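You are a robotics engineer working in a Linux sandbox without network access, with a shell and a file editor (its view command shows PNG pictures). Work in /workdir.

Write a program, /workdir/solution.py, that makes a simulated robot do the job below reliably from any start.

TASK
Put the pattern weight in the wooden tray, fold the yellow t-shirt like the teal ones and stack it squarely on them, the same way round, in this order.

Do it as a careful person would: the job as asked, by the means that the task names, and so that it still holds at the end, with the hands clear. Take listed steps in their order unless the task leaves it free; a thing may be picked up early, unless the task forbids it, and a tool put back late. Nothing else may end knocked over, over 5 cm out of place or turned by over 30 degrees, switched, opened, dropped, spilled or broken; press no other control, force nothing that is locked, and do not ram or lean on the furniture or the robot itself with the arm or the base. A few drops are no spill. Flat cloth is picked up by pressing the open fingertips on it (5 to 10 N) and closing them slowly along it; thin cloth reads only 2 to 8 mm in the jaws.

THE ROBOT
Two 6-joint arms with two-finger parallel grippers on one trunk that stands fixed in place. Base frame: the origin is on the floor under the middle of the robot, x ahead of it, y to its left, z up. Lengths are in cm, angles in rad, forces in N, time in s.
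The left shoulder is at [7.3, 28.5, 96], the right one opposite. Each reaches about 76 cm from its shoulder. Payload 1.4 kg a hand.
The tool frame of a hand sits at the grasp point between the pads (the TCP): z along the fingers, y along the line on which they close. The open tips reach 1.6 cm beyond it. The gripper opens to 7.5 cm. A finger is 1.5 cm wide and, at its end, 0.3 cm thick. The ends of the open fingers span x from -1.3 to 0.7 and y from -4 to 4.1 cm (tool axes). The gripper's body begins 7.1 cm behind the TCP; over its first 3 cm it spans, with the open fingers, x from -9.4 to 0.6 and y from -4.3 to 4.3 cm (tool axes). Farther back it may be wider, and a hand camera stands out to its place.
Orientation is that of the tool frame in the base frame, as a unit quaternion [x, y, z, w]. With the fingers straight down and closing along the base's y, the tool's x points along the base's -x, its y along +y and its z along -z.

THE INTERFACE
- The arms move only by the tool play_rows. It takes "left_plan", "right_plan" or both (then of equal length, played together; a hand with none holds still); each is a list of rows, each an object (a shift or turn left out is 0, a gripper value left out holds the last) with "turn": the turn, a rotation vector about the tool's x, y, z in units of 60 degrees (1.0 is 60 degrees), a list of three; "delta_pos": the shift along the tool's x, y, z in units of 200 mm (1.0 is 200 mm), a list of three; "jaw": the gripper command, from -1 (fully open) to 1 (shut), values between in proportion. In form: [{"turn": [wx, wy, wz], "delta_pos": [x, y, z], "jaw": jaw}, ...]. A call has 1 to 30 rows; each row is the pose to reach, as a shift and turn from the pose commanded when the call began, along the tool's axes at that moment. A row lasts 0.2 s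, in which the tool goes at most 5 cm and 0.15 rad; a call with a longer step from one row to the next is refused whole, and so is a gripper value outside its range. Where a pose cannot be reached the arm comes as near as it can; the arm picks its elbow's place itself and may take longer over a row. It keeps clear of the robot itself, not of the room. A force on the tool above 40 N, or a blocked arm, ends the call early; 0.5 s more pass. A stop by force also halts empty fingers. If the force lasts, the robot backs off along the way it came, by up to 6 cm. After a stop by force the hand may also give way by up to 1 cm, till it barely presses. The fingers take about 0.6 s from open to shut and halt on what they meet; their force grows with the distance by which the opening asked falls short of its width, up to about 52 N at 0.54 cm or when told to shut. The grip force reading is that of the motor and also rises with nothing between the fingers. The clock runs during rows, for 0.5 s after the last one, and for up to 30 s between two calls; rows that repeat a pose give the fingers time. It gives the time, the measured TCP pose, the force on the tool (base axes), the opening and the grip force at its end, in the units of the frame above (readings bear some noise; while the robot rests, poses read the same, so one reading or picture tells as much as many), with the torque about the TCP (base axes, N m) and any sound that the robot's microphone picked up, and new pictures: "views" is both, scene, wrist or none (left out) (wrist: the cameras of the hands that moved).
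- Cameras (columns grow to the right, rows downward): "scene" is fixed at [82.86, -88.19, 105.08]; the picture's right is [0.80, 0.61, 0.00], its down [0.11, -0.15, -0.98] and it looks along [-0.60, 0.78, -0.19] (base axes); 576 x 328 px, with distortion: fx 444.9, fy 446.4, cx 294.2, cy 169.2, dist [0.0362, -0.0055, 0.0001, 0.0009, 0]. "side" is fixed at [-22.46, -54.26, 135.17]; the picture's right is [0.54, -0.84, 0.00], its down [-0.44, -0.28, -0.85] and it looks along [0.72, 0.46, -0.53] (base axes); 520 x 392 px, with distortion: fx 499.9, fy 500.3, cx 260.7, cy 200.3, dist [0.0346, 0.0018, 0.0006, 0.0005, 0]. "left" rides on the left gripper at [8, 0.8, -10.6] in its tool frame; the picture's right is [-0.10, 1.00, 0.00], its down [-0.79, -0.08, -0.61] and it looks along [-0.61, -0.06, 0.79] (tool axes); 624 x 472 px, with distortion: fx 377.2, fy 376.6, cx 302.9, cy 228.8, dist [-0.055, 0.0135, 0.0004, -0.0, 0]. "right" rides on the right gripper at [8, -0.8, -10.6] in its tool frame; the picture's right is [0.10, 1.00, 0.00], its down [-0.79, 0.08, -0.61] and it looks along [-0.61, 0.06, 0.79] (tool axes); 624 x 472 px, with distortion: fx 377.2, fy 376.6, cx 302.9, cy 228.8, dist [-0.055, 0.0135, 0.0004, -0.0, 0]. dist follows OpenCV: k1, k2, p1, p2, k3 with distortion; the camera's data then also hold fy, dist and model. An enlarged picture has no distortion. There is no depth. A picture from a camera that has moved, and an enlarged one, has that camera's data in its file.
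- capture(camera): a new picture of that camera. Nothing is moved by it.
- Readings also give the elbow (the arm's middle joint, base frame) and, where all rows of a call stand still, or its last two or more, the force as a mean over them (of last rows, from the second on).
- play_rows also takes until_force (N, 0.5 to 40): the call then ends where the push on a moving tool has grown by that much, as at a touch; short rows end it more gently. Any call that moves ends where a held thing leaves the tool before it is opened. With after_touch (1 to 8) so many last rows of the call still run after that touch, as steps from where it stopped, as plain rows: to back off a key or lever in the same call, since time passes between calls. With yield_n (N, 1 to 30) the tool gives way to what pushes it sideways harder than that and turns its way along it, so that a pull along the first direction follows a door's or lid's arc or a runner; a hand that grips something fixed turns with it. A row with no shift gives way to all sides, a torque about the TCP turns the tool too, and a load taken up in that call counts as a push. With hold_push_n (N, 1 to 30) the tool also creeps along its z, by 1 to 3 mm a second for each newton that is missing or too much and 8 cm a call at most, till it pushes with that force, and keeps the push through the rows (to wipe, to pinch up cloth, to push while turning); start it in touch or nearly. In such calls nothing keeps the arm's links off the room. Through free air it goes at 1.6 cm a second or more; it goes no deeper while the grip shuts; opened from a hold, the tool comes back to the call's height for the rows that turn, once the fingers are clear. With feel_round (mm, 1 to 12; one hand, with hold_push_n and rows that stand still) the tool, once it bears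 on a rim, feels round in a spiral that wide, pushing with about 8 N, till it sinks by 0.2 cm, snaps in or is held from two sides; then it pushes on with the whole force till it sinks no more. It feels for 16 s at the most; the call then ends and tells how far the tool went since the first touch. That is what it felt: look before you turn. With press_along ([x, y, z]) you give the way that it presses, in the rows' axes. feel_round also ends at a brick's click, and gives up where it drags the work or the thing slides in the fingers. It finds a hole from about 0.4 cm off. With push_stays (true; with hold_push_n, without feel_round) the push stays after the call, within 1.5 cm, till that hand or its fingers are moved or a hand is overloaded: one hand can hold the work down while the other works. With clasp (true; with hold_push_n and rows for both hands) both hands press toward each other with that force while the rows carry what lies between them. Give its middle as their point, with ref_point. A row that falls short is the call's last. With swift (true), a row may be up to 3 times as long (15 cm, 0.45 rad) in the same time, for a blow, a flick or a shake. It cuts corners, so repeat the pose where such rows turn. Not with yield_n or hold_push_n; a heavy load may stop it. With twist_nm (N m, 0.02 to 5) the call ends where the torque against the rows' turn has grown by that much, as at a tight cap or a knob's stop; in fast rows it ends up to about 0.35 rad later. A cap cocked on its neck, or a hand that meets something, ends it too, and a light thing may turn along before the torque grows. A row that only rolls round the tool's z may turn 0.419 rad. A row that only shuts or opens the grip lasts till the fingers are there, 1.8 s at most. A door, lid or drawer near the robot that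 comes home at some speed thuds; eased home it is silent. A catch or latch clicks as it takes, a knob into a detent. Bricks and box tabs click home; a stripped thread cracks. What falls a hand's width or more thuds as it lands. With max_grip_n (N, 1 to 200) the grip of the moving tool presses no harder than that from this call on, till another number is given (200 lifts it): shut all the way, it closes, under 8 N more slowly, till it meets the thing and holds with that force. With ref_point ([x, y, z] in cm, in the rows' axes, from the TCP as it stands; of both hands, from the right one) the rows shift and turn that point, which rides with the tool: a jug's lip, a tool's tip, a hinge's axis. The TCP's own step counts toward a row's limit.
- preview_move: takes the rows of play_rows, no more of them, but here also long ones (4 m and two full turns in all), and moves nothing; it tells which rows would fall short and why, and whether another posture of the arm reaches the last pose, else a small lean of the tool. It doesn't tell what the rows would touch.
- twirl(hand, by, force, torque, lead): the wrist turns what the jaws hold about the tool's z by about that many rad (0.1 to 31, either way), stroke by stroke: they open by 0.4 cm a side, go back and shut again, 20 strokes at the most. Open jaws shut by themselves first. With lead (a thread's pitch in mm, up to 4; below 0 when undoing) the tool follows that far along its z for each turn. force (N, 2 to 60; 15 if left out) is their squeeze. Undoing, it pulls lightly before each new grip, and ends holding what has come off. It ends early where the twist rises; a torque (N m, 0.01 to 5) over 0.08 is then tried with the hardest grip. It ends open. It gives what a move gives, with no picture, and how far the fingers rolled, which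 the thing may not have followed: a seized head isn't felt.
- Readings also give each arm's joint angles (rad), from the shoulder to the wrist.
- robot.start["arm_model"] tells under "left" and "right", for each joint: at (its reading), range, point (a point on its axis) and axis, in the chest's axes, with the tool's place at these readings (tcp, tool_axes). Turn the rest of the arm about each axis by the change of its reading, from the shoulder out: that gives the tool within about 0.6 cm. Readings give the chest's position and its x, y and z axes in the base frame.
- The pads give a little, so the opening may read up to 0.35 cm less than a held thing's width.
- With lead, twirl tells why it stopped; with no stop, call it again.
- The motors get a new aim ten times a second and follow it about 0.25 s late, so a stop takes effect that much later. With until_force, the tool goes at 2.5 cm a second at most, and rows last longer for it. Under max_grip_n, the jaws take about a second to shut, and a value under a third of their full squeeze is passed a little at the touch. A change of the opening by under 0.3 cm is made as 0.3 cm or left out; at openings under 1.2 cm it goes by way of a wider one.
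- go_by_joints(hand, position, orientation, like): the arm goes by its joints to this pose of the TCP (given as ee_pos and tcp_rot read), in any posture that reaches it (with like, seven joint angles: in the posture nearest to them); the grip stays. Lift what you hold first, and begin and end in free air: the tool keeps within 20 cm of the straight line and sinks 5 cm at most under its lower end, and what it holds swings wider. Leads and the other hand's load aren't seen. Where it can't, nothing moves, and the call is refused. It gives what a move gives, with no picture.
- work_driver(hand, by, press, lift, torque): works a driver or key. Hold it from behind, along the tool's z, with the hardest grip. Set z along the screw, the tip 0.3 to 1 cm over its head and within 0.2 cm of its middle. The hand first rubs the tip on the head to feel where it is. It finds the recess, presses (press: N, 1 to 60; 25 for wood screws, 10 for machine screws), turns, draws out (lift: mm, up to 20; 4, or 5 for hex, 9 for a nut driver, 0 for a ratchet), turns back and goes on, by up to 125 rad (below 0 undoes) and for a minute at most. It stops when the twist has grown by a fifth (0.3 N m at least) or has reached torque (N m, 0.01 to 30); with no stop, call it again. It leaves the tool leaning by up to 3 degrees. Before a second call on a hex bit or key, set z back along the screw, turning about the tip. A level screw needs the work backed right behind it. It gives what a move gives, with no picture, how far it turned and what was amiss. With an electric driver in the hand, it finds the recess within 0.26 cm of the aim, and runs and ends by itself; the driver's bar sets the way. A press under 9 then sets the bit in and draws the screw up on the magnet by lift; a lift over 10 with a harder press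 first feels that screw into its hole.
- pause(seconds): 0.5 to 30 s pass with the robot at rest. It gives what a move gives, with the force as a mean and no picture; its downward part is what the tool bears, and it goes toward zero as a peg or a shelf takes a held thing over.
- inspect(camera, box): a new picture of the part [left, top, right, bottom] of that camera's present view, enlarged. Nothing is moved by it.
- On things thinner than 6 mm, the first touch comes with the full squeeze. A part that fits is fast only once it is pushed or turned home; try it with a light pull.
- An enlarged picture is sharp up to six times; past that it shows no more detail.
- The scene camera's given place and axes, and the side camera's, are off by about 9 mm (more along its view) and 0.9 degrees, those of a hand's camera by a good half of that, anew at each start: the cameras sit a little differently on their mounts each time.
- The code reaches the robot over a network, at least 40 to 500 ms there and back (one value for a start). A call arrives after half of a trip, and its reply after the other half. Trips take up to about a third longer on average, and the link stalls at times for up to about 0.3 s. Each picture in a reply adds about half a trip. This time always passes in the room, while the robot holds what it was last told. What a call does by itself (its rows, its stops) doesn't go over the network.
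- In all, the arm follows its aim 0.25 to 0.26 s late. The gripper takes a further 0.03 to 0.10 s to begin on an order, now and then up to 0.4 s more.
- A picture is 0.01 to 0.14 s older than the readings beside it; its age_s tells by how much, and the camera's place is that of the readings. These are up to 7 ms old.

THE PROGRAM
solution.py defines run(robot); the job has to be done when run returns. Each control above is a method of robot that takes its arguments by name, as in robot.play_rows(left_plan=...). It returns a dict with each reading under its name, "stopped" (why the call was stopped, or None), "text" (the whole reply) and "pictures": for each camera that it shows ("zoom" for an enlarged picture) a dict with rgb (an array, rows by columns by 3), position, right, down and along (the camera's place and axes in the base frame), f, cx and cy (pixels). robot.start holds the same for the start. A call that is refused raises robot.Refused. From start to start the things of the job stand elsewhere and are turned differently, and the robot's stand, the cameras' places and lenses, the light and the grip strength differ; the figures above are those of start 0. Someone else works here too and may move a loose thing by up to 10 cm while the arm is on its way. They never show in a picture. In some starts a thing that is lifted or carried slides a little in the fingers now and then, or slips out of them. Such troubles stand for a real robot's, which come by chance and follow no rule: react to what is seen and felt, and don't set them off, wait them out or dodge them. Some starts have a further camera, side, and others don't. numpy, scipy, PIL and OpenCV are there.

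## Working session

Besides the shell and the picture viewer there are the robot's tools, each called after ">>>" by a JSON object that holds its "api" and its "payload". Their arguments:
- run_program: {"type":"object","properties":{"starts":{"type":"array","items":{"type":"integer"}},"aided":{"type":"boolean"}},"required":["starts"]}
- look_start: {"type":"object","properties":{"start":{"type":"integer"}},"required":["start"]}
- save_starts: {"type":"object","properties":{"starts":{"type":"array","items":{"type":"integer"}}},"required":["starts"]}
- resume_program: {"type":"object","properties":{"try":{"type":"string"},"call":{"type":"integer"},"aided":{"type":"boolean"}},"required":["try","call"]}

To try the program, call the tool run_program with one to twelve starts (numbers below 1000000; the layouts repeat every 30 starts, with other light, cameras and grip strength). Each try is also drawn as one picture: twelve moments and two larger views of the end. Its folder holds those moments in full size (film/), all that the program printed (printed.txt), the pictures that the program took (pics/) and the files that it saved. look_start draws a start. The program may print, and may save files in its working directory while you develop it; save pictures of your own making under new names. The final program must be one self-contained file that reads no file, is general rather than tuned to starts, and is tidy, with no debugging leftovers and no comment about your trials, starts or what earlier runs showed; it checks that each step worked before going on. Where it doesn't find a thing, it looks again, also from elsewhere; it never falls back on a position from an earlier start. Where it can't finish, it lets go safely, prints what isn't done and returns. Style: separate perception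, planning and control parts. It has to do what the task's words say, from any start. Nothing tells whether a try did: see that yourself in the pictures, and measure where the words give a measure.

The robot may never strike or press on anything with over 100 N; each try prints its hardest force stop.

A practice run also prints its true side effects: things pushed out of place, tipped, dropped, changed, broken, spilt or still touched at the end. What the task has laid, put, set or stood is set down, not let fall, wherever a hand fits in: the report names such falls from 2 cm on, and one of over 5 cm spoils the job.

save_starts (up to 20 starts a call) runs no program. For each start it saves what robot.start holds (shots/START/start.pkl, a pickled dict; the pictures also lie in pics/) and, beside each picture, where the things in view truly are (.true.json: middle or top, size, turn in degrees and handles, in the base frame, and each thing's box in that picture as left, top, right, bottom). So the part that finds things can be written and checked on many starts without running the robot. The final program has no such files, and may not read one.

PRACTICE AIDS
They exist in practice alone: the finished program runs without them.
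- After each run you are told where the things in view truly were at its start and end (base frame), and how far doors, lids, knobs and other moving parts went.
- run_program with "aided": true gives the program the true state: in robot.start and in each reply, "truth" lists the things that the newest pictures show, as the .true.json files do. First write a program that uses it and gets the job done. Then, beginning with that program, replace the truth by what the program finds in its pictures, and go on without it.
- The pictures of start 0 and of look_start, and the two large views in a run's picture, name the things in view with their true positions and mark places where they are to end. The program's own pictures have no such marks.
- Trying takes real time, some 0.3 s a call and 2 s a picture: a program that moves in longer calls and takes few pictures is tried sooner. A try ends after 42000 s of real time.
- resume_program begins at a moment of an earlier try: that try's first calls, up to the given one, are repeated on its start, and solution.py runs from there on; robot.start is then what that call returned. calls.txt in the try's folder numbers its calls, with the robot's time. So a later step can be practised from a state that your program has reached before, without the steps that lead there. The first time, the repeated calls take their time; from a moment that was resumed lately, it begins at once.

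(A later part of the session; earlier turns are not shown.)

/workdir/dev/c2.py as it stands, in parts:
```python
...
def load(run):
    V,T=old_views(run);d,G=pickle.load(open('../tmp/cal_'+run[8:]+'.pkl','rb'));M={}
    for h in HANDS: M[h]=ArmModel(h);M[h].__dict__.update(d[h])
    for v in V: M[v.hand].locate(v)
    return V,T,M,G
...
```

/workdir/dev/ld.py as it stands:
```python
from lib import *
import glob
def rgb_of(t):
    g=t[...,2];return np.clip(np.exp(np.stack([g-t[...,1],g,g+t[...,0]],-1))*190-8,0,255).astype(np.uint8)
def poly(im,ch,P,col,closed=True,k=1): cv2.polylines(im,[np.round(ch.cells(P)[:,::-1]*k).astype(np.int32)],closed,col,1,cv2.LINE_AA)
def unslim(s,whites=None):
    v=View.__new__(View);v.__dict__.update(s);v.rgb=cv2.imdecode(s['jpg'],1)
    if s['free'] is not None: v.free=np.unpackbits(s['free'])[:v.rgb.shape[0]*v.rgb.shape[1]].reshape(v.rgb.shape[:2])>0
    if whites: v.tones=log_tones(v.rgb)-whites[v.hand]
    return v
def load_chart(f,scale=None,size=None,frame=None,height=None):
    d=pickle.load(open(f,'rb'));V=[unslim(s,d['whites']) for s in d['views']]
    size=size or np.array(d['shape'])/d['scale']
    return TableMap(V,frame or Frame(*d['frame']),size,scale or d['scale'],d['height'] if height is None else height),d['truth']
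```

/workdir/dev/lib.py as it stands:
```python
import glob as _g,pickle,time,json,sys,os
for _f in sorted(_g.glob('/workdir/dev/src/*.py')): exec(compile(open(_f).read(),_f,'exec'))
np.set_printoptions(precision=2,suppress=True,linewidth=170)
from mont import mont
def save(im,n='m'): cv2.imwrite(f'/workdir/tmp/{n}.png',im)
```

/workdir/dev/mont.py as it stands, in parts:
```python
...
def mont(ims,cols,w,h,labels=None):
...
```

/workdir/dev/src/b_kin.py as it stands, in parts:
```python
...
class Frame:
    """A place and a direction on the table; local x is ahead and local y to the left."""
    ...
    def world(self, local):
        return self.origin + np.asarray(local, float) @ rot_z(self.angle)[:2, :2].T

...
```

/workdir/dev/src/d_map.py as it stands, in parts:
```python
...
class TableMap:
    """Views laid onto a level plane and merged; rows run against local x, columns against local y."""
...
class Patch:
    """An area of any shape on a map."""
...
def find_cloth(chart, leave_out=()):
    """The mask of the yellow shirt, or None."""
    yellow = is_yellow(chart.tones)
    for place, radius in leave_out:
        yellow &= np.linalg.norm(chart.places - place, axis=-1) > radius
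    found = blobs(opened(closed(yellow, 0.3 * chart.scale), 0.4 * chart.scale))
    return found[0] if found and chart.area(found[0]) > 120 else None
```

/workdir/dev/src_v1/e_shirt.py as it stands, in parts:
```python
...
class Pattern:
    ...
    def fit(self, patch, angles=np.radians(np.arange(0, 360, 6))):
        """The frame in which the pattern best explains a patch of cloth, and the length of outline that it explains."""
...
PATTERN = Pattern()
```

```bash
cd /workdir/dev; awk '/^[0-9]+ t/{l=$1" "$2" "$4} /^LOOK|^misfit|^PINCH|^HANG|^LAY|^site/{print l, substr($0,1,110)}' ../runs/017_start25/log.txt | head -40; sed -n 1,200p ../runs/017_start25/log.txt | awk 'NR>=62 && NR<=92' | cut -c1-190
```

```text
15 t39 R33 misfit 0.4642810836122816 friction [[0.34, 1.0, 0.8, 0.36, 0.8, 0.59], [0.22, 1.05, 0.86, 0.49, 0.7, 0.52]] op
50 t125 R125 site Frame(origin=array([25. , -7.5]), angle=np.float64(0.17453292519943295))
54 t141 R136 LOOK heap (0.26, 7.0) -18 area 292 score 0 None
54 t141 R136 PINCH {'l': (array([51. ,  6.5]), array([1, 4, 0])), 'r': (array([63.2, -9.9]), array([33, 28,  0]))}
57 t148 R177 LAY 40.5 0.0 41.5
59 t152 R226 HANG 22.0620273457818 [[62.3, -14.7, 91.1], [61.4, 0.3, 80.1], [62.3, 12.9, 95.4], [67.8, -12.2, 110.3]]
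69 t180 R321 LOOK r0 (0.67, 3.8) 452 area 786 score 34 Frame(origin=array([ 49.9, -15.6]), angle=np.float64(2.6878070480712
69 t180 R321 PINCH {'l': (array([53.8, -5.6]), array([-42,  25,   0])), 'r': (array([ 39.9, -20.7]), array([-43,   0,   0])
72 t187 R351 LAY -3.0 37.3 41.3
74 t191 R389 HANG 21.253780218503366 [[28.3, -19.0, 117.3], [18.3, 1.4, 115.7], [16.7, 3.7, 87.8], [25.6, -21.9, 93.1]]
84 t219 R450 LOOK r1 (0.78, 3.3) 497 area 909 score 45 Frame(origin=array([64.9, -0. ]), angle=np.float64(3.490658503988659
84 t219 R450 PINCH {'l': (array([29.7, -1.2]), array([16,  0,  0])), 'r': (array([ 39.9, -18.7]), array([30,  0,  0]))}
95 t253 R662 LOOK twist (0.32, 5.5) -47 area 365 score 0 Frame(origin=array([64.9, -0. ]), angle=np.float64(3.4906585039886
95 t253 R662 PINCH {'r': (array([34.8, -0.7]), array([13, 32, -5])), 'l': (array([53.1, -3.4]), array([-28,  20,   4]))}
99 t262 R701 LAY 41.5 4.299999999999997 38.2
100 t265 R739 HANG 16.210037391480018 [[65.9, 10.5, 86.8], [63.2, -7.2, 84.6], [66.1, -8.0, 106.5], [70.4, 10.3, 108.4]]
110 t293 R838 LOOK r3 (0.51, 4.9) -348 area 578 score 33 Frame(origin=array([55.7,  2.9]), angle=np.float64(3.21140582366956
110 t293 R838 PINCH {'l': (array([35. , 10.4]), array([35,  0,  0])), 'r': (array([55.4, -7.1]), array([49, 15,  0]))}
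113 t299 R867 LAY -3.0 37.3 41.3
118 t308 R926 HANG 38.621204302324216 [[29.1, -13.3, 105.7], [24.2, -29.4, 112.5], [20.0, -18.2, 86.8], [16.9, 7.0, 115.8]]
128 t336 R987 LOOK r4 (0.76, 3.0) -418 area 882 score 64 Frame(origin=array([ 69.9, -15.3]), angle=np.float64(2.548180707911
128 t336 R987 PINCH {'l': (array([47.2, 12.4]), array([-34,   0,   0])), 'r': (array([35.1, -5.4]), array([-29,   0,   0]))}
131 t342 R1016 LAY 41.5 4.299999999999997 38.2
133 t347 R1058 HANG 21.949416064101605 [[66.3, 12.5, 82.7], [71.1, -12.0, 81.9], [67.3, -10.3, 103.8], [64.5, 14.3, 105.3]]
143 t374 R1113 LOOK r5 (0.9, 3.3) -806 area 1041 score 82 Frame(origin=array([62.4, -0.8]), angle=np.float64(3.31612557878922
159 t412 R1385 LOOK s1 (0.67, 5.3) -442 area 774 score 0 Frame(origin=array([62.4, -0.8]), angle=np.float64(3.316125578789226
176 t460 R1616 LOOK strip (0.66, 4.0) -420 area 758 score 0 Frame(origin=array([62.4, -0.8]), angle=np.float64(3.316125578789
185 t482 R1715 LOOK strip (0.52, 4.3) -231 area 601 score 0 Frame(origin=array([62.4, -0.8]), angle=np.float64(3.316125578789
185 t482 R1715 PINCH {'l': (array([28.8, -2.2]), array([22, -2, 12])), 'r': (array([ 33.2, -10.5]), array([ 21,  -8, -12]))}
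196 t514 R1868 LOOK half (0.29, 5.1) -94 area 314 score 0 Frame(origin=array([62.4, -0.8]), angle=np.float64(3.31612557878922
242 t657 R2054 PINCH {'l': (array([49.9,  7.1]), array([12, 15,  1])), 'r': (array([53.4, -9.4]), array([12,  8, -1]))}
55 t144 +3.1 R138 pinch/go/travel |l [51.1  6.4 10. ] e[ 0.1 -0.1  0. ] F[-7  4 -1] w4.00 |r [63.  -9.7 10.1] e[-0.2  0.2  0.1] F[-5  0  0] w4.00 g5 
56 t146 +2.2 R155 relay/pinch/follow |l [50.9  6.2  0. ] e[-0.1 -0.3  1. ] F[-4  2  5] w4.00 |r [63.4 -9.7  0.2] e[0.3 0.3 1.2] F[-2  0  3] w4.00 g4 
57 t148 +1.5 R177 relay/pinch/follow |l [51.1  6.  -0. ] e[ 0.  -0.5  1. ] F[-5  2  4] w0.29 |r [63.6 -9.6  0.1] e[0.4 0.3 1.1] F[-4  0  2] w0.37 g4 
LAY 40.5 0.0 41.5
58 t150 +2.6 R209 hang/glide/follow |l [63.   9.1 39.8] e[-0.2 -0.2 -1.7] F[ 0  0 -1] w0.27 |r [ 66.5 -10.6  41. ] e[-0.1 -0.3 -0.5] F[3 1 0] w0.35 g13 
59 t152 +1.7 R226 stretch/glide/follow |l [62.6 10.3 40.2] e[-0.2 -0.7 -1.3] F[ 6 -4  4] w0.27 |r [ 66.6 -11.1  40.4] e[-0.3  0.9 -1.1] F[0 2 0] w0.35 g15 
HANG 22.0620273457818 [[62.3, -14.7, 91.1], [61.4, 0.3, 80.1], [62.3, 12.9, 95.4], [67.8, -12.2, 110.3]]
60 t156 +3.9 R270 relay/glide/follow |l [23.4  3.3  0.6] e[ 0.3 -0.1  0.6] F[-2  4  4] w0.29 |r [ 27.2 -18.2   0.6] e[0.2 0.1 0.6] F[-2 -1  7] w0.35 g2 
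61 t158 +1.9 R294 relay/release/jaws |l [23.2  3.1  0.7] e[ 0.1 -0.3  0.7] F[ 0 -1  2] w3.97 |r [ 27.  -18.3   0.4] e[0.1 0.1 0.4] F[-1 -2  6] w3.94 g2 
62 t159 +1.3 R306 shift/glide/follow |l [23.5  3.  10. ] e[ 0.4 -0.3 -0. ] F[ 0  0 -1] w3.98 |r [ 27.6 -18.2  10.1] e[0.7 0.2 0.1] F[-1  1 -2] w3.95 g2 
63 t161 +1.7 R308 photograph/rest/travel |r [ 23.1 -38.5  24.9] e[0.2 0.  0.3] F[-1  1 -2] w7.46 
64 t164 +2.9 R311 chart/photograph/travel |l [33.7 -5.9 40.5] e[ 0.  -0.1  0. ] F[-2  0 -3] w7.49 
65 t168 +4.9 R314 chart/photograph/travel |l [38.9  4.1 33.4] e[-0.1  0.2 -0.3] F[ 1 -4  2] w7.49 
66 t170 +1.9 R315 chart/photograph/travel |l [31.   6.5 38.3] e[-0.1  0.5  0.4] F[ 0 -2  3] w7.49 
67 t173 +2.6 R317 chart/photograph/travel |l [ 37.3 -10.6  34. ] e[-0. -0. -0.] F[-2  8 -4] w7.49 
68 t176 +3.3 R319 photograph/rest/travel |l [24.  30.  24.7] e[-0.3 -0.1  0.3] F[1 0 2] w7.49 
69 t180 +3.5 R321 chart/photograph/travel |r [ 33.1 -11.9  37.2] e[ 0.2  0.  -0.2] F[-1 -3 -4] w7.46 
CHART ch02_r0 call 69
LOOK r0 (0.67, 3.8) 452 area 786 score 34 Frame(origin=array([ 49.9, -15.6]), angle=np.float64(2.6878070480712672))
PINCH {'l': (array([53.8, -5.6]), array([-42,  25,   0])), 'r': (array([ 39.9, -20.7]), array([-43,   0,   0]))}
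70 t183 +3.4 R324 pinch/go/travel |l [53.8 -6.   6.5] e[ 0.1 -0.4  0.5] F[-6  5  0] w3.98 |r [ 39.5 -20.6   5.8] e[-0.3  0.2 -0.2] F[-1  0  2] w3.95 g6 
71 t185 +2.3 R333 relay/pinch/follow |l [53.8 -6.1 -0.1] e[ 0.  -0.5  0.9] F[ 2 -1  3] w3.98 |r [ 39.7 -20.5  -0.3] e[-0.2  0.2  0.7] F[-2 -2  7] w3.94 g5 
72 t187 +1.4 R351 relay/pinch/follow |l [53.9 -6.3 -0.1] e[ 0.1 -0.7  0.9] F[-6  4  2] w0.30 |r [ 40.3 -19.9  -0.3] e[0.5 0.8 0.7] F[0 0 6] w0.42 g5 
LAY -3.0 37.3 41.3
73 t190 +3.0 R378 hang/glide/follow |l [20.2  1.5 41.7] e[-0.1 -0.3  0.4] F[ 2 -2  3] w0.30 |r [ 23.7 -17.6  41.7] e[-0.1  0.3  0.4] F[ 0  0 -4] w0.34 g14 
74 t191 +1.3 R389 stretch/glide/follow |l [20.1  2.2 41.8] e[ 0.1 -1.3  0.5] F[ 1 -5  3] w0.30 |r [ 23.7 -18.4  41.8] e[-0.3  1.2  0.5] F[-1  5  4] w0.35 g16 
HANG 21.253780218503366 [[28.3, -19.0, 117.3], [18.3, 1.4, 115.7], [16.7, 3.7, 87.8], [25.6, -21.9, 93.1]]
75 t195 +3.8 R420 relay/glide/follow |l [60.   8.6  0.5] e[ 0.1 -0.8  0.5] F[-1 -1  2] w0.30 |r [ 63.4 -10.1   0.8] e[-0.1  1.4  0.8] F[-1  2  2] w0.35 g7 
76 t196 +1.1 R428 relay/release/jaws |l [60.2  9.3  0.4] e[ 0.3 -0.2  0.4] F[-1 -1  1] w4.00 |r [ 63.7 -11.2   0.1] e[0.1 0.3 0.1] F[-8 -2  2] w4.05 g8 
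77 t198 +1.5 R435 shift/glide/follow |l [60.2  9.4  9.6] e[ 0.3 -0.  -0.4] F[ 8 -3  0] w4.00 |r [ 63.6 -11.5  10.2] e[ 0.1 -0.   0.2] F[-2  0 -1] w4.05 g9 
78 t200 +2.7 R437 photograph/rest/travel |l [24.5 30.  24.6] e[ 0.2 -0.1  0.2] F[ 2 -1  2] w7.50 
```

```bash
cd /workdir/dev; for k in 6 10 11 14 15 16 19 21 24 25 26; do echo "== $k $(head -1 ../runs/017_start$k/printed.txt | cut -c1-60)"; grep -h "^HANG\|^LAY\|^MISS" ../runs/017_start$k/log.txt | head -4 | awk '/^LAY/{printf "%s ", substr($0,1,14); next} /^HANG/{$2=substr($2,1,4)} {print}'; done
```

```text
== 6 0 hem 1 1
LAY 39.5 -1.0  HANG 20.5 [[60.9, -10.5, 92.2], [63.2, 2.2, 82.0], [72.7, 12.2, 97.8], [70.4, -9.1, 109.4]]
LAY -2.7490099 HANG 20.7 [[22.9, -10.7, 115.2], [25.4, 9.8, 115.2], [27.8, 14.5, 89.8], [24.5, -12.3, 86.1]]
== 10 2 sh 13 front
LAY 40.0 -0.5  HANG 20.5 [[60.5, -10.6, 92.3], [63.1, 7.2, 83.8], [68.8, 13.2, 100.2], [66.5, -9.7, 112.8]]
LAY -3.0 37.3  HANG 21.5 [[18.7, -10.9, 116.1], [19.9, 10.4, 115.8], [21.6, 15.1, 88.8], [17.8, -15.4, 87.1]]
== 11 3 hem 21.5 4.5 1.0
LAY 39.5 -1.0  HANG 20.7 [[63.3, -16.4, 92.6], [64.7, 1.0, 82.3], [73.3, 6.0, 98.4], [69.7, -15.2, 113.1]]
LAY -2.2097405 HANG 22.5 [[24.9, -15.7, 116.7], [25.3, 6.7, 115.3], [25.7, 10.7, 89.2], [22.9, -21.0, 87.1]]
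== 14 4 sh -1.45 1 1 24 front 3.0
LAY 39.5 -1.0  HANG 21.8 [[61.9, -16.0, 91.1], [63.4, -1.3, 81.3], [67.8, 10.2, 96.9], [69.7, -15.7, 110.6]]
LAY -2.6673519 HANG 21.8 [[28.9, -11.7, 114.6], [23.9, 7.3, 115.6], [21.3, 7.8, 92.8], [24.0, -22.2, 97.3]]
== 15 5 hem -1.45 2.0 0.6 15
LAY 39.5 -1.0  HANG 21.5 [[60.2, -15.6, 93.6], [63.1, -0.5, 84.2], [65.0, 8.8, 98.1], [68.2, -16.0, 113.4]]
LAY -3.0 37.3  HANG 37.9 [[21.9, -21.3, 109.7], [25.2, -10.3, 106.1], [21.9, 14.5, 115.6], [17.4, -13.3, 89.8]]
== 16 6 sh 1 24 3.0
LAY 39.5 -1.0  HANG 18.8 [[63.4, -10.0, 92.0], [65.8, 10.2, 83.4], [73.1, 13.3, 100.3], [68.8, -8.7, 111.5]]
LAY -2.2489338 HANG 22.6 [[25.2, -11.4, 116.8], [24.5, 11.1, 114.8], [25.7, 14.0, 88.3], [23.9, -13.2, 86.7]]
== 19 7 hem 1 1 7.0 front 1.2
LAY 39.5 -1.0  HANG 20.6 [[62.5, -14.7, 91.9], [64.5, 4.2, 83.6], [70.5, 7.9, 99.0], [67.1, -14.7, 111.9]]
LAY -3.0 37.3  HANG 23.1 [[21.8, -14.9, 115.7], [22.7, 7.7, 114.5], [26.0, 7.5, 92.7], [18.3, -15.3, 86.9]]
== 21 8 sh 15 15 0.9 0.0
LAY 40.0 -0.5  HANG 21.6 [[59.5, -9.8, 92.8], [61.5, 6.1, 82.8], [67.8, 13.4, 98.6], [65.7, -10.2, 112.3]]
LAY -3.0 37.3  HANG 23.0 [[23.8, -6.7, 108.5], [19.5, 11.2, 112.5], [15.7, 6.6, 88.6], [22.0, -9.8, 100.7]]
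== 24 9 hem 24 0.3 5.0 4
LAY 39.5 -1.0  HANG 20.7 [[61.9, -13.8, 92.6], [62.8, 1.2, 84.9], [68.3, 8.8, 99.2], [67.9, -15.2, 112.3]]
LAY -3.0 37.3  HANG 36.3 [[23.4, -20.7, 111.3], [25.6, -10.9, 104.1], [21.6, 13.3, 115.5], [18.2, -14.8, 89.2]]
== 25 10 sh 1 1 21.5 4.0 4.5
LAY 40.5 0.0 4 HANG 22.0 [[62.3, -14.7, 91.1], [61.4, 0.3, 80.1], [62.3, 12.9, 95.4], [67.8, -12.2, 110.3]]
LAY -3.0 37.3  HANG 21.2 [[28.3, -19.0, 117.3], [18.3, 1.4, 115.7], [16.7, 3.7, 87.8], [25.6, -21.9, 93.1]]
== 26 11 hem 13 8 35 front 5.0
LAY 43.5 -1.0  HANG 20.6 [[66.9, -14.6, 91.4], [69.1, 0.2, 81.2], [76.4, 8.4, 97.9], [74.2, -14.8, 112.4]]
LAY -2.7096644 HANG 21.9 [[25.3, -15.6, 116.6], [24.7, 5.8, 115.7], [25.9, 9.0, 87.4], [23.5, -18.5, 86.0]]
```

```bash
cd /workdir/dev; python3 mt.py 017 "r0" 4 480 11 14 15 19 21 24 25 26
```

```text
8
```

View /workdir/tmp/m.png

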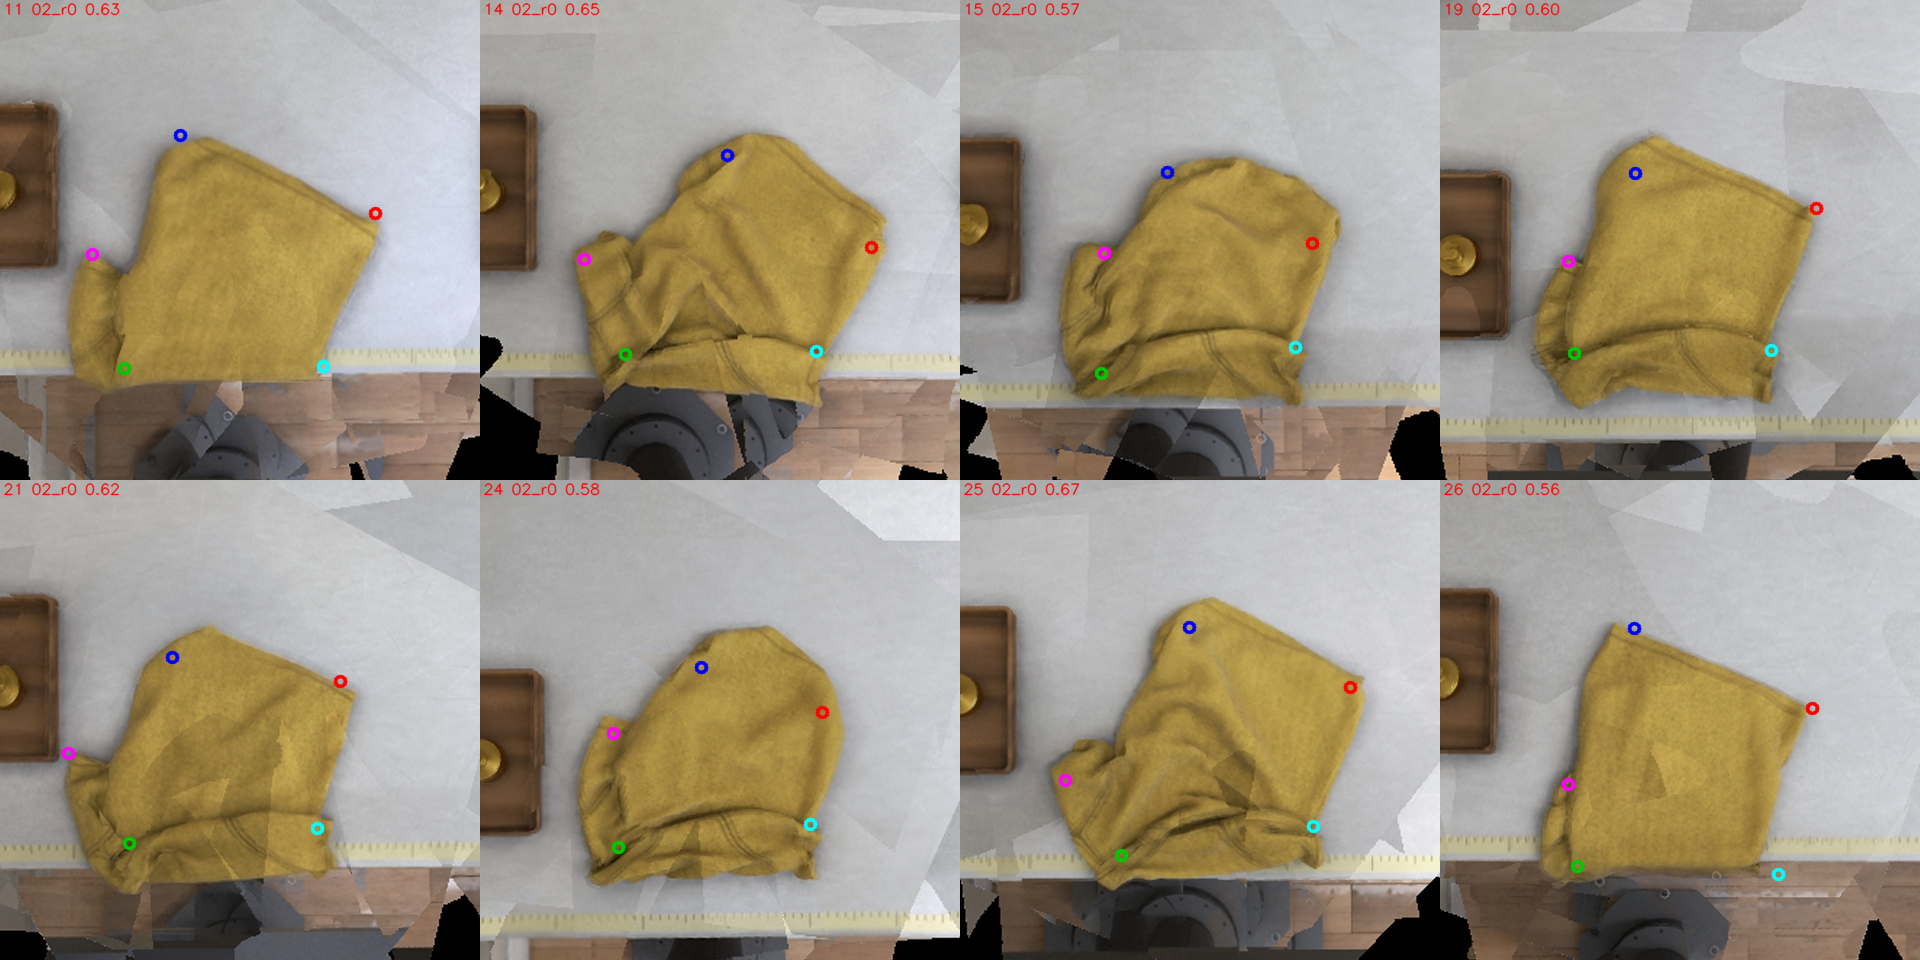

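```bash
cd /workdir/dev; python3 mt.py 017 "r[345]" 6 330 10 16 14 25; python3 - <<'EOF'
import pickle,numpy as np,glob,os
np.set_printoptions(precision=2,suppress=True)
for k in range(0,30,3):
    f=f'/workdir/shots/{k}/start.pkl'
    if os.path.exists(f):
        s=pickle.load(open(f,'rb'));p=s['pictures']['scene'];print(k,np.array(p['position']).round(),np.array(p['along']),round(p['f']),p['rgb'].shape,'side' in s['pictures'])
EOF
```

```text
12
0 [ 83. -88. 105.] [-0.6   0.78 -0.19] 445 (328, 576, 3) True
3 [-15. -79. 108.] [ 0.58  0.8  -0.18] 445 (328, 576, 3) True
6 [ 56. -87. 109.] [-0.15  0.97 -0.19] 445 (328, 576, 3) True
9 [ 69. -93. 135.] [-0.36  0.82 -0.43] 445 (328, 576, 3) True
12 [ 42. -72. 116.] [-0.2   0.91 -0.37] 423 (328, 576, 3) True
15 [ 49. -75. 105.] [-0.28  0.94 -0.22] 413 (328, 576, 3) True
18 [  1. -89. 113.] [ 0.46  0.84 -0.28] 445 (328, 576, 3) True
21 [ 34. -72. 106.] [ 0.02  0.98 -0.22] 443 (328, 576, 3) True
24 [  6. -70. 116.] [ 0.44  0.83 -0.34] 445 (328, 576, 3) True
27 [ 72. -80. 121.] [-0.42  0.85 -0.33] 445 (328, 576, 3) True
```

View /workdir/tmp/m.png

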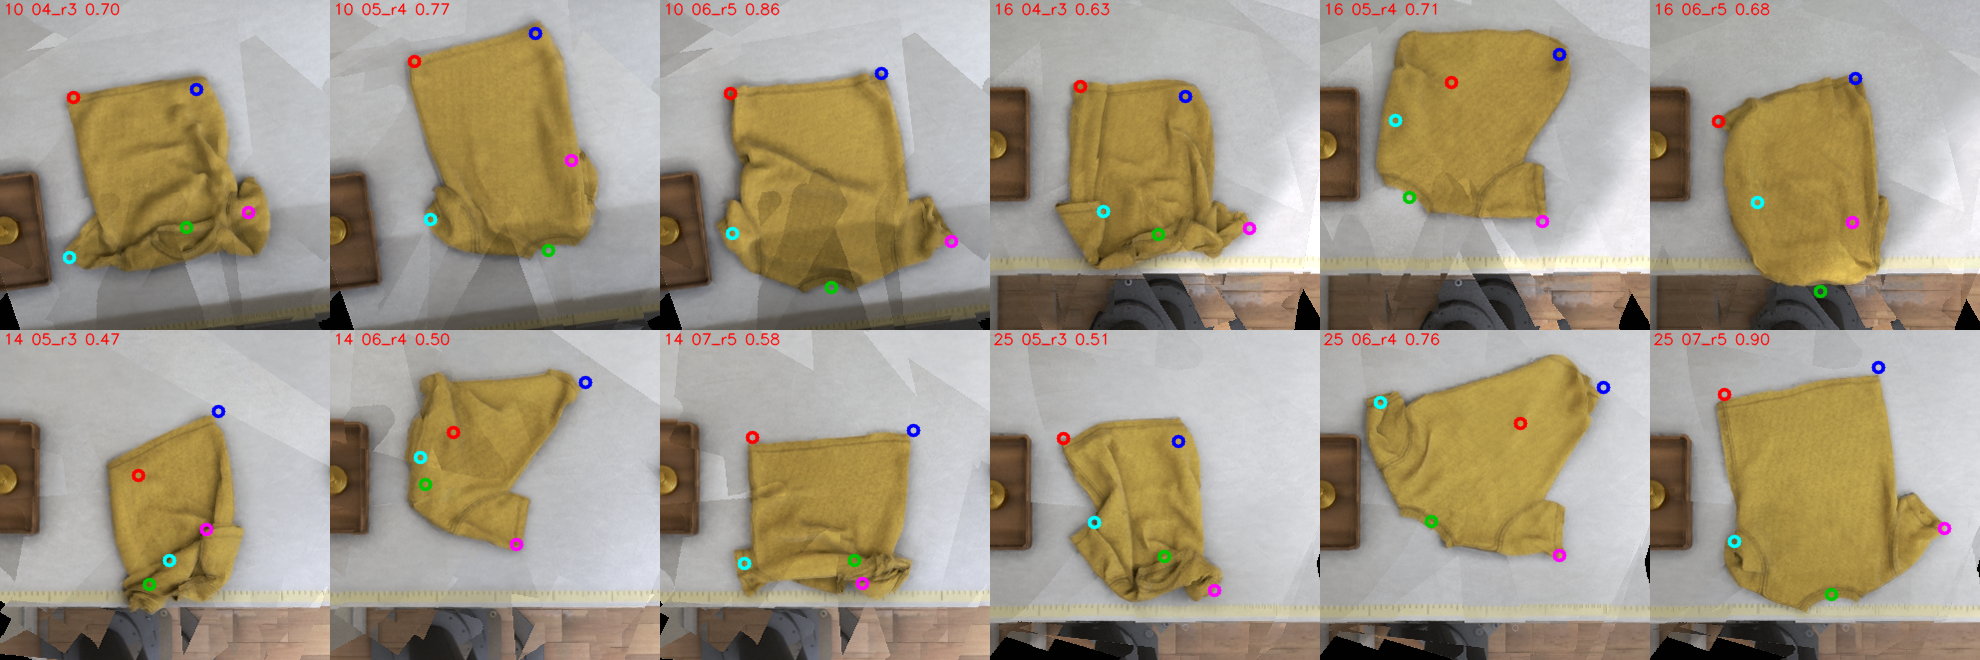

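```bash
cd /workdir/dev; grep -h "out of reach\|leant" ../runs/01[5-7]*/log.txt | sed 's/.*g[-0-9]* //' | cut -c1-330 | sort | uniq | head -12; for k in 6 7 11 15 19 21 24 26; do echo "$k: $(grep -v '^    \|^$' ../runs/017_start$k/log.txt | tail -4 | cut -c1-120 | sed 's/.*File.*in //' | tr '\n' '|')"; done; grep -h "left the\|leaves\|slip" ../runs/*/log.txt | cut -c1-300 | head -5
```

```text
    raise Blocked(self.reply['stopped'] or 'a pose is out of reach')
    raise Unfinished('the pattern weight or its tray is out of reach')
 left hand out of reach, approached as far as the arm can: row 1 (row 1: the arm can't take that pose from this posture; short by 0.0 cm and 0.052 rad)
 left hand out of reach, approached as far as the arm can: row 1 (row 1: the arm can't take that pose from this posture; short by 0.0 cm and 0.07 rad)
 left hand out of reach, approached as far as the arm can: row 1 (row 1: the arm would meet the other arm; short by 2.6 cm and 0.052 rad)
 left hand out of reach, approached as far as the arm can: row 9 (row 9: the arm would meet the other arm; short by 0.5 cm and 0.017 rad)
 right hand out of reach, approached as far as the arm can: row 1 (row 1: the arm would meet the other arm; short by 4.3 cm and 0.105 rad)
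 right hand out of reach, approached as far as the arm can: row 10 (row 10: the arm would meet the other arm; short by 1.1 cm and 0.017 rad)
 right hand out of reach, approached as far as the arm can: row 9 (row 9: the arm would meet the other arm; short by 0.6 cm and 0.017 rad)
100 t291 +3.0 R242 pick_up/go/travel |l [ 28.3 -13.2  12.4] e[0.3 0.6 0.4] F[-5  7  0] w7.51  left hand out of reach, approached as far as the arm can: row 10 (row 10: the arm would meet the other arm; short by 1.0 cm and 0.035 rad)
101 t274 +2.8 R231 pick_up/go/travel |l [ 32.1 -14.   13.9] e[1.2 3.7 1.9] F[-2  7 -1] w7.50  left hand out of reach, approached as far as the arm can: row 9 (row 9: the arm would meet the other arm; short by 0.6 cm and 0.017 rad)
16 t48 +10.1 R65 pick_up/go/travel |l [ 30.8 -20.9  13.7] e[3.1 4.1 1.7] F[-4  5  0] w7.50  left hand out of reach, approached as far as the arm can: row 9 (row 9: the arm would meet the other arm; short by 3.7 cm and 0.052 rad)
6: play|send|send|<run_path>.Blocked: a pose is out of reach|
7: body|run|move_on|<run_path>.Unfinished: the pattern weight or its tray is out of reach|
11: play|send|send|<run_path>.Blocked: a pose is out of reach|
15: body|relay|take|<run_path>.Unfinished: pinch|
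19: play|send|send|<run_path>.Blocked: a pose is out of reach|
21: body|twist|take|<run_path>.Unfinished: pinch|
24: body|relay|take|<run_path>.Unfinished: pinch|
26: body|relay|take|<run_path>.Unfinished: pinch|
102 t228 +1.6 R868 body/fling/follow |l [52.  14.6 21.3] e[ 11.5  17.3 -21.7] F[-2  0 -3] w0.00 |r [49.3 -0.2 10. ] e[  6.2  17.2 -33. ] F[-4 -3 -1] w0.00 stopped in row 5 (right hand): the held thing left the tool; the commanded pose is now the measured one
<run_path>.Blocked: stopped in row 5 (right hand): the held thing left the tool; the commanded pose is now the measured one
22 t58 +1.6 R72 move_on/carry/follow |r [ 28.7 -39.3   1.3] e[ 0.7 10.7 -0.2] F[-1  0  0] w1.98 stopped in row 5 (right hand): the held thing left the tool; the commanded pose is now the measured one
177 t411 +2.1 R1469 swing_over/glide/follow |l [31.8  1.8  4.4] e[0.6 3.9 3.4] F[ 1  1 -1] w0.10 stopped in row 4 (left hand): the held thing left the tool; the commanded pose is now the measured one
MISS stopped in row 4 (left hand): the held thing left the tool; the commanded pose is now the measured one
```

```bash
cd /workdir/dev; for k in 6 15 21 24 26; do echo "== $k"; grep -B7 -m1 "^MISS\|out of reach\|UNREACH" ../runs/017_start$k/log.txt | cut -c1-215 | tail -7; done; echo; tail -32 ../runs/017_start7/log.txt | grep "^[0-9]\|^weight" | cut -c1-150 | tail -16; grep -h "^weight" ../runs/017_start7/log.txt | cut -c1-260
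```

```text
== 6
74 t207 +2.8 R593 chart/photograph/travel |r [38.1 -2.9 24.7] e[ 0.2 -0.2 -0.2] F[4 1 1] w7.49 
75 t210 +3.1 R595 photograph/rest/travel |r [ 21.  -37.2  24.3] e[0.1 0.1 0.2] F[2 0 2] w7.49 
76 t214 +4.0 R597 chart/photograph/travel |l [45.5 -2.6 31.1] e[-0.  -0.2  0.4] F[-4  5 -2] w7.49 
CHART ch04_twist call 76
LOOK twist (0.35, 5.1) 126 area 432 score 0 Frame(origin=array([64.2,  0.8]), angle=np.float64(2.9845130209103035))
PINCH {'r': (array([35.6,  3.6]), array([-33, -24,  -7])), 'l': (array([53.2,  1.8]), array([-96,  40,   5]))}
77 t217 +2.8 R599 pinch/go/travel |l [53.5  1.8  7.7] e[ 0.3 -0.   1.7] F[-1  0  1] w3.95 |r [36.4  2.   7.5] e[ 0.9 -1.6  1.5] F[-3 -3  0] w3.99 g4  right hand out of reach, approached as far as the arm can: row 9 
== 15
CHART ch03_r1 call 88
LOOK r1 (0.7, 2.9) 293 area 800 score 59 Frame(origin=array([ 70.3, -17.9]), angle=np.float64(2.4260076602721177))
PINCH {'l': (array([60.9,  2.2]), array([ 0, 31,  1])), 'r': (array([ 60. , -22.6]), array([-2, 13,  0]))}
89 t219 +3.6 R485 pinch/go/travel |l [61.1  2.3  6.1] e[0.2 0.1 0.1] F[-3  1  0] w3.98 |r [ 60.  -22.6   6.1] e[-0.1  0.   0.1] F[-10  -1   0] w3.96 g11 
90 t222 +2.2 R494 twist/pinch/follow |l [61.4  1.9  0.1] e[ 0.5 -0.3  1.1] F[ 1 -2  4] w3.98 |r [ 60.2 -22.6  -0.2] e[0.2 0.  0.8] F[4 0 5] w3.96 g11 
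91 t223 +1.5 R514 twist/pinch/follow |l [61.4  1.8  0.1] e[ 0.5 -0.4  1.1] F[0 0 3] w0.00 |r [ 60.3 -22.5  -0.2] e[0.3 0.2 0.8] F[-10  -1   2] w0.33 g11 
MISS a hand has not caught the cloth
== 21
CHART ch03_r1 call 65
LOOK r1 (0.55, 4.2) 292 area 636 score 40 Frame(origin=array([67.7,  7. ]), angle=np.float64(3.7699111843077517))
PINCH {'l': (array([32.8,  1.1]), array([-116,    0,    0])), 'r': (array([ 55.6, -18.4]), array([50,  4,  0]))}
66 t188 +4.0 R482 pinch/go/travel |l [32.7  1.2  6.1] e[-0.1  0.1  0.1] F[ 0 -1  1] w3.96 |r [ 55.9 -18.5   6.1] e[ 0.3 -0.1  0.1] F[-9 -2  0] w3.99 g5 
67 t190 +2.4 R491 twist/pinch/follow |l [32.9  1.  -0.2] e[ 0.1 -0.1  0.8] F[1 0 4] w3.96 |r [ 55.7 -18.6  -0.5] e[ 0.1 -0.2  0.5] F[7 1 6] w3.99 g5 
68 t191 +1.5 R506 twist/pinch/follow |l [33.4  0.8 -0.2] e[ 0.7 -0.3  0.8] F[0 0 5] w0.26 |r [ 55.1 -18.3  -0.6] e[-0.4  0.1  0.4] F[5 3 6] w0.00 g4 
MISS a hand has not caught the cloth
== 24
CHART ch04_r2 call 109
LOOK r2 (0.39, 5.7) -115 area 434 score 31 Frame(origin=array([65.1, -1.4]), angle=np.float64(3.0892327760299634))
PINCH {'l': (array([40.8,  7.8]), array([-1,  1,  3])), 'r': (array([40., -8.]), array([-5,  2, -3]))}
110 t287 +3.7 R886 pinch/go/travel |l [40.5  7.9  6. ] e[-0.3  0.1  0. ] F[-5  3  1] w3.94 |r [39.7 -8.   6.1] e[-0.3  0.   0.1] F[0 0 2] w3.98 g2 
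111 t289 +2.3 R896 relay/pinch/follow |l [40.8  7.7 -0.3] e[-0.1 -0.1  0.7] F[1 1 7] w3.94 |r [39.7 -7.9 -0.6] e[-0.3  0.1  0.4] F[0 0 6] w3.98 g2 
112 t290 +1.5 R908 relay/pinch/follow |l [40.8  8.5 -0.4] e[-0.   0.7  0.6] F[2 2 4] w0.00 |r [39.6 -8.3 -0.6] e[-0.4 -0.3  0.4] F[0 0 3] w0.00 g3 
MISS a hand has not caught the cloth
== 26
96 t246 +2.7 R537 twist/glide/follow |l [44.7 -7.  39.3] e[ 0.7 -0.1 -0. ] F[ 1 -2  1] w0.34 |r [ 51.5 -23.9  39.9] e[-0.5  0.2  0.6] F[-3  1 -5] w0.40 g11 
97 t248 +2.9 R581 twist/glide/follow |l [35.3 -0.6  0.4] e[ 0.7 -0.3  0.4] F[ 1 -1  4] w0.34 |r [52.8 -2.8  0.3] e[-0.6 -0.2  0.3] F[-8 -4  0] w0.40 g2 
98 t254 +5.7 R634 twist/release/jaws |l [35.1 -0.4  0.1] e[ 0.5 -0.   0.1] F[ 0 -1  3] w4.03 |r [53.4 -2.5  0.5] e[-0.1  0.1  0.5] F[-4 -2  0] w4.00 g2 
99 t256 +1.4 R645 shift/glide/follow |l [35.3 -0.8 10.6] e[ 0.8 -0.5  0.6] F[ 0 -1 -2] w4.03 |r [53.8 -2.2 11.2] e[0.4 0.4 1.2] F[4 3 1] w4.00 g2 
100 t258 +2.7 R646 twist/rest/travel |l [25.2 30.3 24.8] e[0.3 0.1 0.3] F[2 0 2] w7.51 |r [ 23.5 -38.3  24.8] e[ 0.1 -0.   0.1] F[3 0 2] w7.49 g42 
PINCH {'r': (array([35.3, -0.6]), array([-34, -37, -15])), 'l': (array([52.8, -2.8]), array([ 6,  8, 19]))}
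101 t261 +2.7 R650 pinch/go/travel |l [52.3 -2.6  5.7] e[-0.5  0.2 -0.3] F[-8  4  1] w4.00 |r [35.8 -1.3  6.4] e[ 0.5 -0.6  0.4] F[-4 -2  1] w4.00 g2  right hand out of reach, approached as far as the arm can: row 1

19 t53 +2.1 R71 pick_up/glide/follow |l [ 27.6 -25.1   0.8] e[-0.5 -0.2  0.5] F[0 0 2] w7.50 
20 t54 +1.8 R73 move_on/pick_up/jaws |l [ 27.7 -25.    0.7] e[-0.4 -0.1  0.5] F[ 1 -4  5] w4.60 
21 t56 +1.2 R75 carry/glide/follow |l [ 27.6 -24.6   1. ] e[-0.5  0.3 -1.3] F[ 0  1 -4] w4.60 
22 t57 +1.6 R76 move_on/carry/follow |l [ 21.8 -17.3   1.1] e[ 1.8 -7.3 -1.2] F[ 2 -5 -1] w4.60  left hand out of reach, approached as far as the arm 
23 t58 +1.2 R77 body/let_go/jaws |l [ 21.8 -17.5   1.6] e[ 0.1 -0.2  0.5] F[ 3 -6 -2] w7.47 
24 t60 +1.6 R79 shift/glide/follow |l [ 21.8 -17.4  14.5] e[ 0.1 -0.   1.4] F[ 0  1 -3] w7.50 
25 t62 +2.4 R80 let_go/rest/travel |l [25.6 30.6 24.7] e[1.3 0.1 0.5] F[ 2 -1  2] w7.50 
26 t63 +0.9 R80 let_go/rest/anchor |l [24.1 30.8 24.4] e[-0.2  0.3  0.2] F[2 1 2] w7.50 
27 t67 +3.6 R83 chart/photograph/travel |l [ 21.7 -15.9  32.1] e[ 0.   0.4 -0.3] F[-2  4 -3] w7.50 
28 t70 +2.8 R84 photograph/rest/travel |l [24.6 30.4 24.6] e[ 0.3 -0.1  0.4] F[ 1 -1  2] w7.50 
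29 t73 +3.0 R86 chart/photograph/travel |r [ 33.  -25.4  26. ] e[-0.1 -0.1 -0.2] F[-2 -3 -2] w7.50 
30 t75 +2.1 R88 chart/photograph/travel |r [ 34.  -19.1  26. ] e[ 0.  -0.1 -0.2] F[-3 -3 -2] w7.50 
31 t78 +3.1 R90 photograph/rest/travel |r [ 22.9 -38.   24.6] e[-0.2  0.2  0.1] F[3 0 3] w7.50 
32 t81 +2.9 R92 chart/photograph/travel |l [34.6 35.  30.2] e[ 0.   0.  -0.3] F[-2 -4 -2] w7.50 
33 t83 +2.5 R93 chart/photograph/travel |l [33.9 20.2 25.9] e[ 0.1 -0.  -0.2] F[-3  1 -2] w7.50 
34 t88 +4.6 R96 chart/photograph/travel |l [39.6 23.2 33.8] e[ 0.1  0.2 -0.4] F[-2  2 -2] w7.50 
weight [ 28.  -24.7] [27.9, -25.6, 75.8] tray Box(frame=Frame(origin=array([34.5, 28. ]), angle=np.float64(0.004641311016661148)), size=array([18.9, 12. ])) table Frame(origin=array([14.2, -0.1]), angle=np.float64(-0.008726646259971648))
```

```bash
cd /workdir/dev; ls ../runs/01[56]*/ch*pile*.pkl | wc -l; cat > t12.py <<'EOF'
from ld import *
ims=[];lab=[]
for f in ['017_start10/ch03_r1','017_start11/ch03_r1','017_start26/ch03_r1','017_start14/ch03_r1','017_start6/ch03_r1','017_start10/ch06_r5','017_start25/ch07_r5','017_start25/ch06_r4','017_start16/ch05_r4']:
    ch,T=load_chart(f'../runs/{f}.pkl');c=Patch(ch,find_cloth(ch));F,s=PATTERN.fit(c)
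    z=TableMap(ch.views,Frame(F.world((33,0)),F.angle),(18,22),10,0.6);k=z.weights.sum((1,2)).argmax()
    ims.append(rgb_of(z.layers[k]));lab.append(f[9:]+' %d'%s)
for f in sorted(glob.glob('../runs/01[56]*/ch*pile*.pkl'))[:3]:
    ch,T=load_chart(f);t=T['folded teal t-shirt'];F=Frame(np.array(t['centre'][:2]),math.radians(t['yaw']+90))
    z=TableMap(ch.views,Frame(F.world((4,0)),F.angle),(18,22),10,4.0);k=z.weights.sum((1,2)).argmax();ims.append(rgb_of(z.layers[k]));lab.append(f[8:22])
save(mont(ims,6,320,262,lab))
EOF
python3 t12.py
```

```text
29
```

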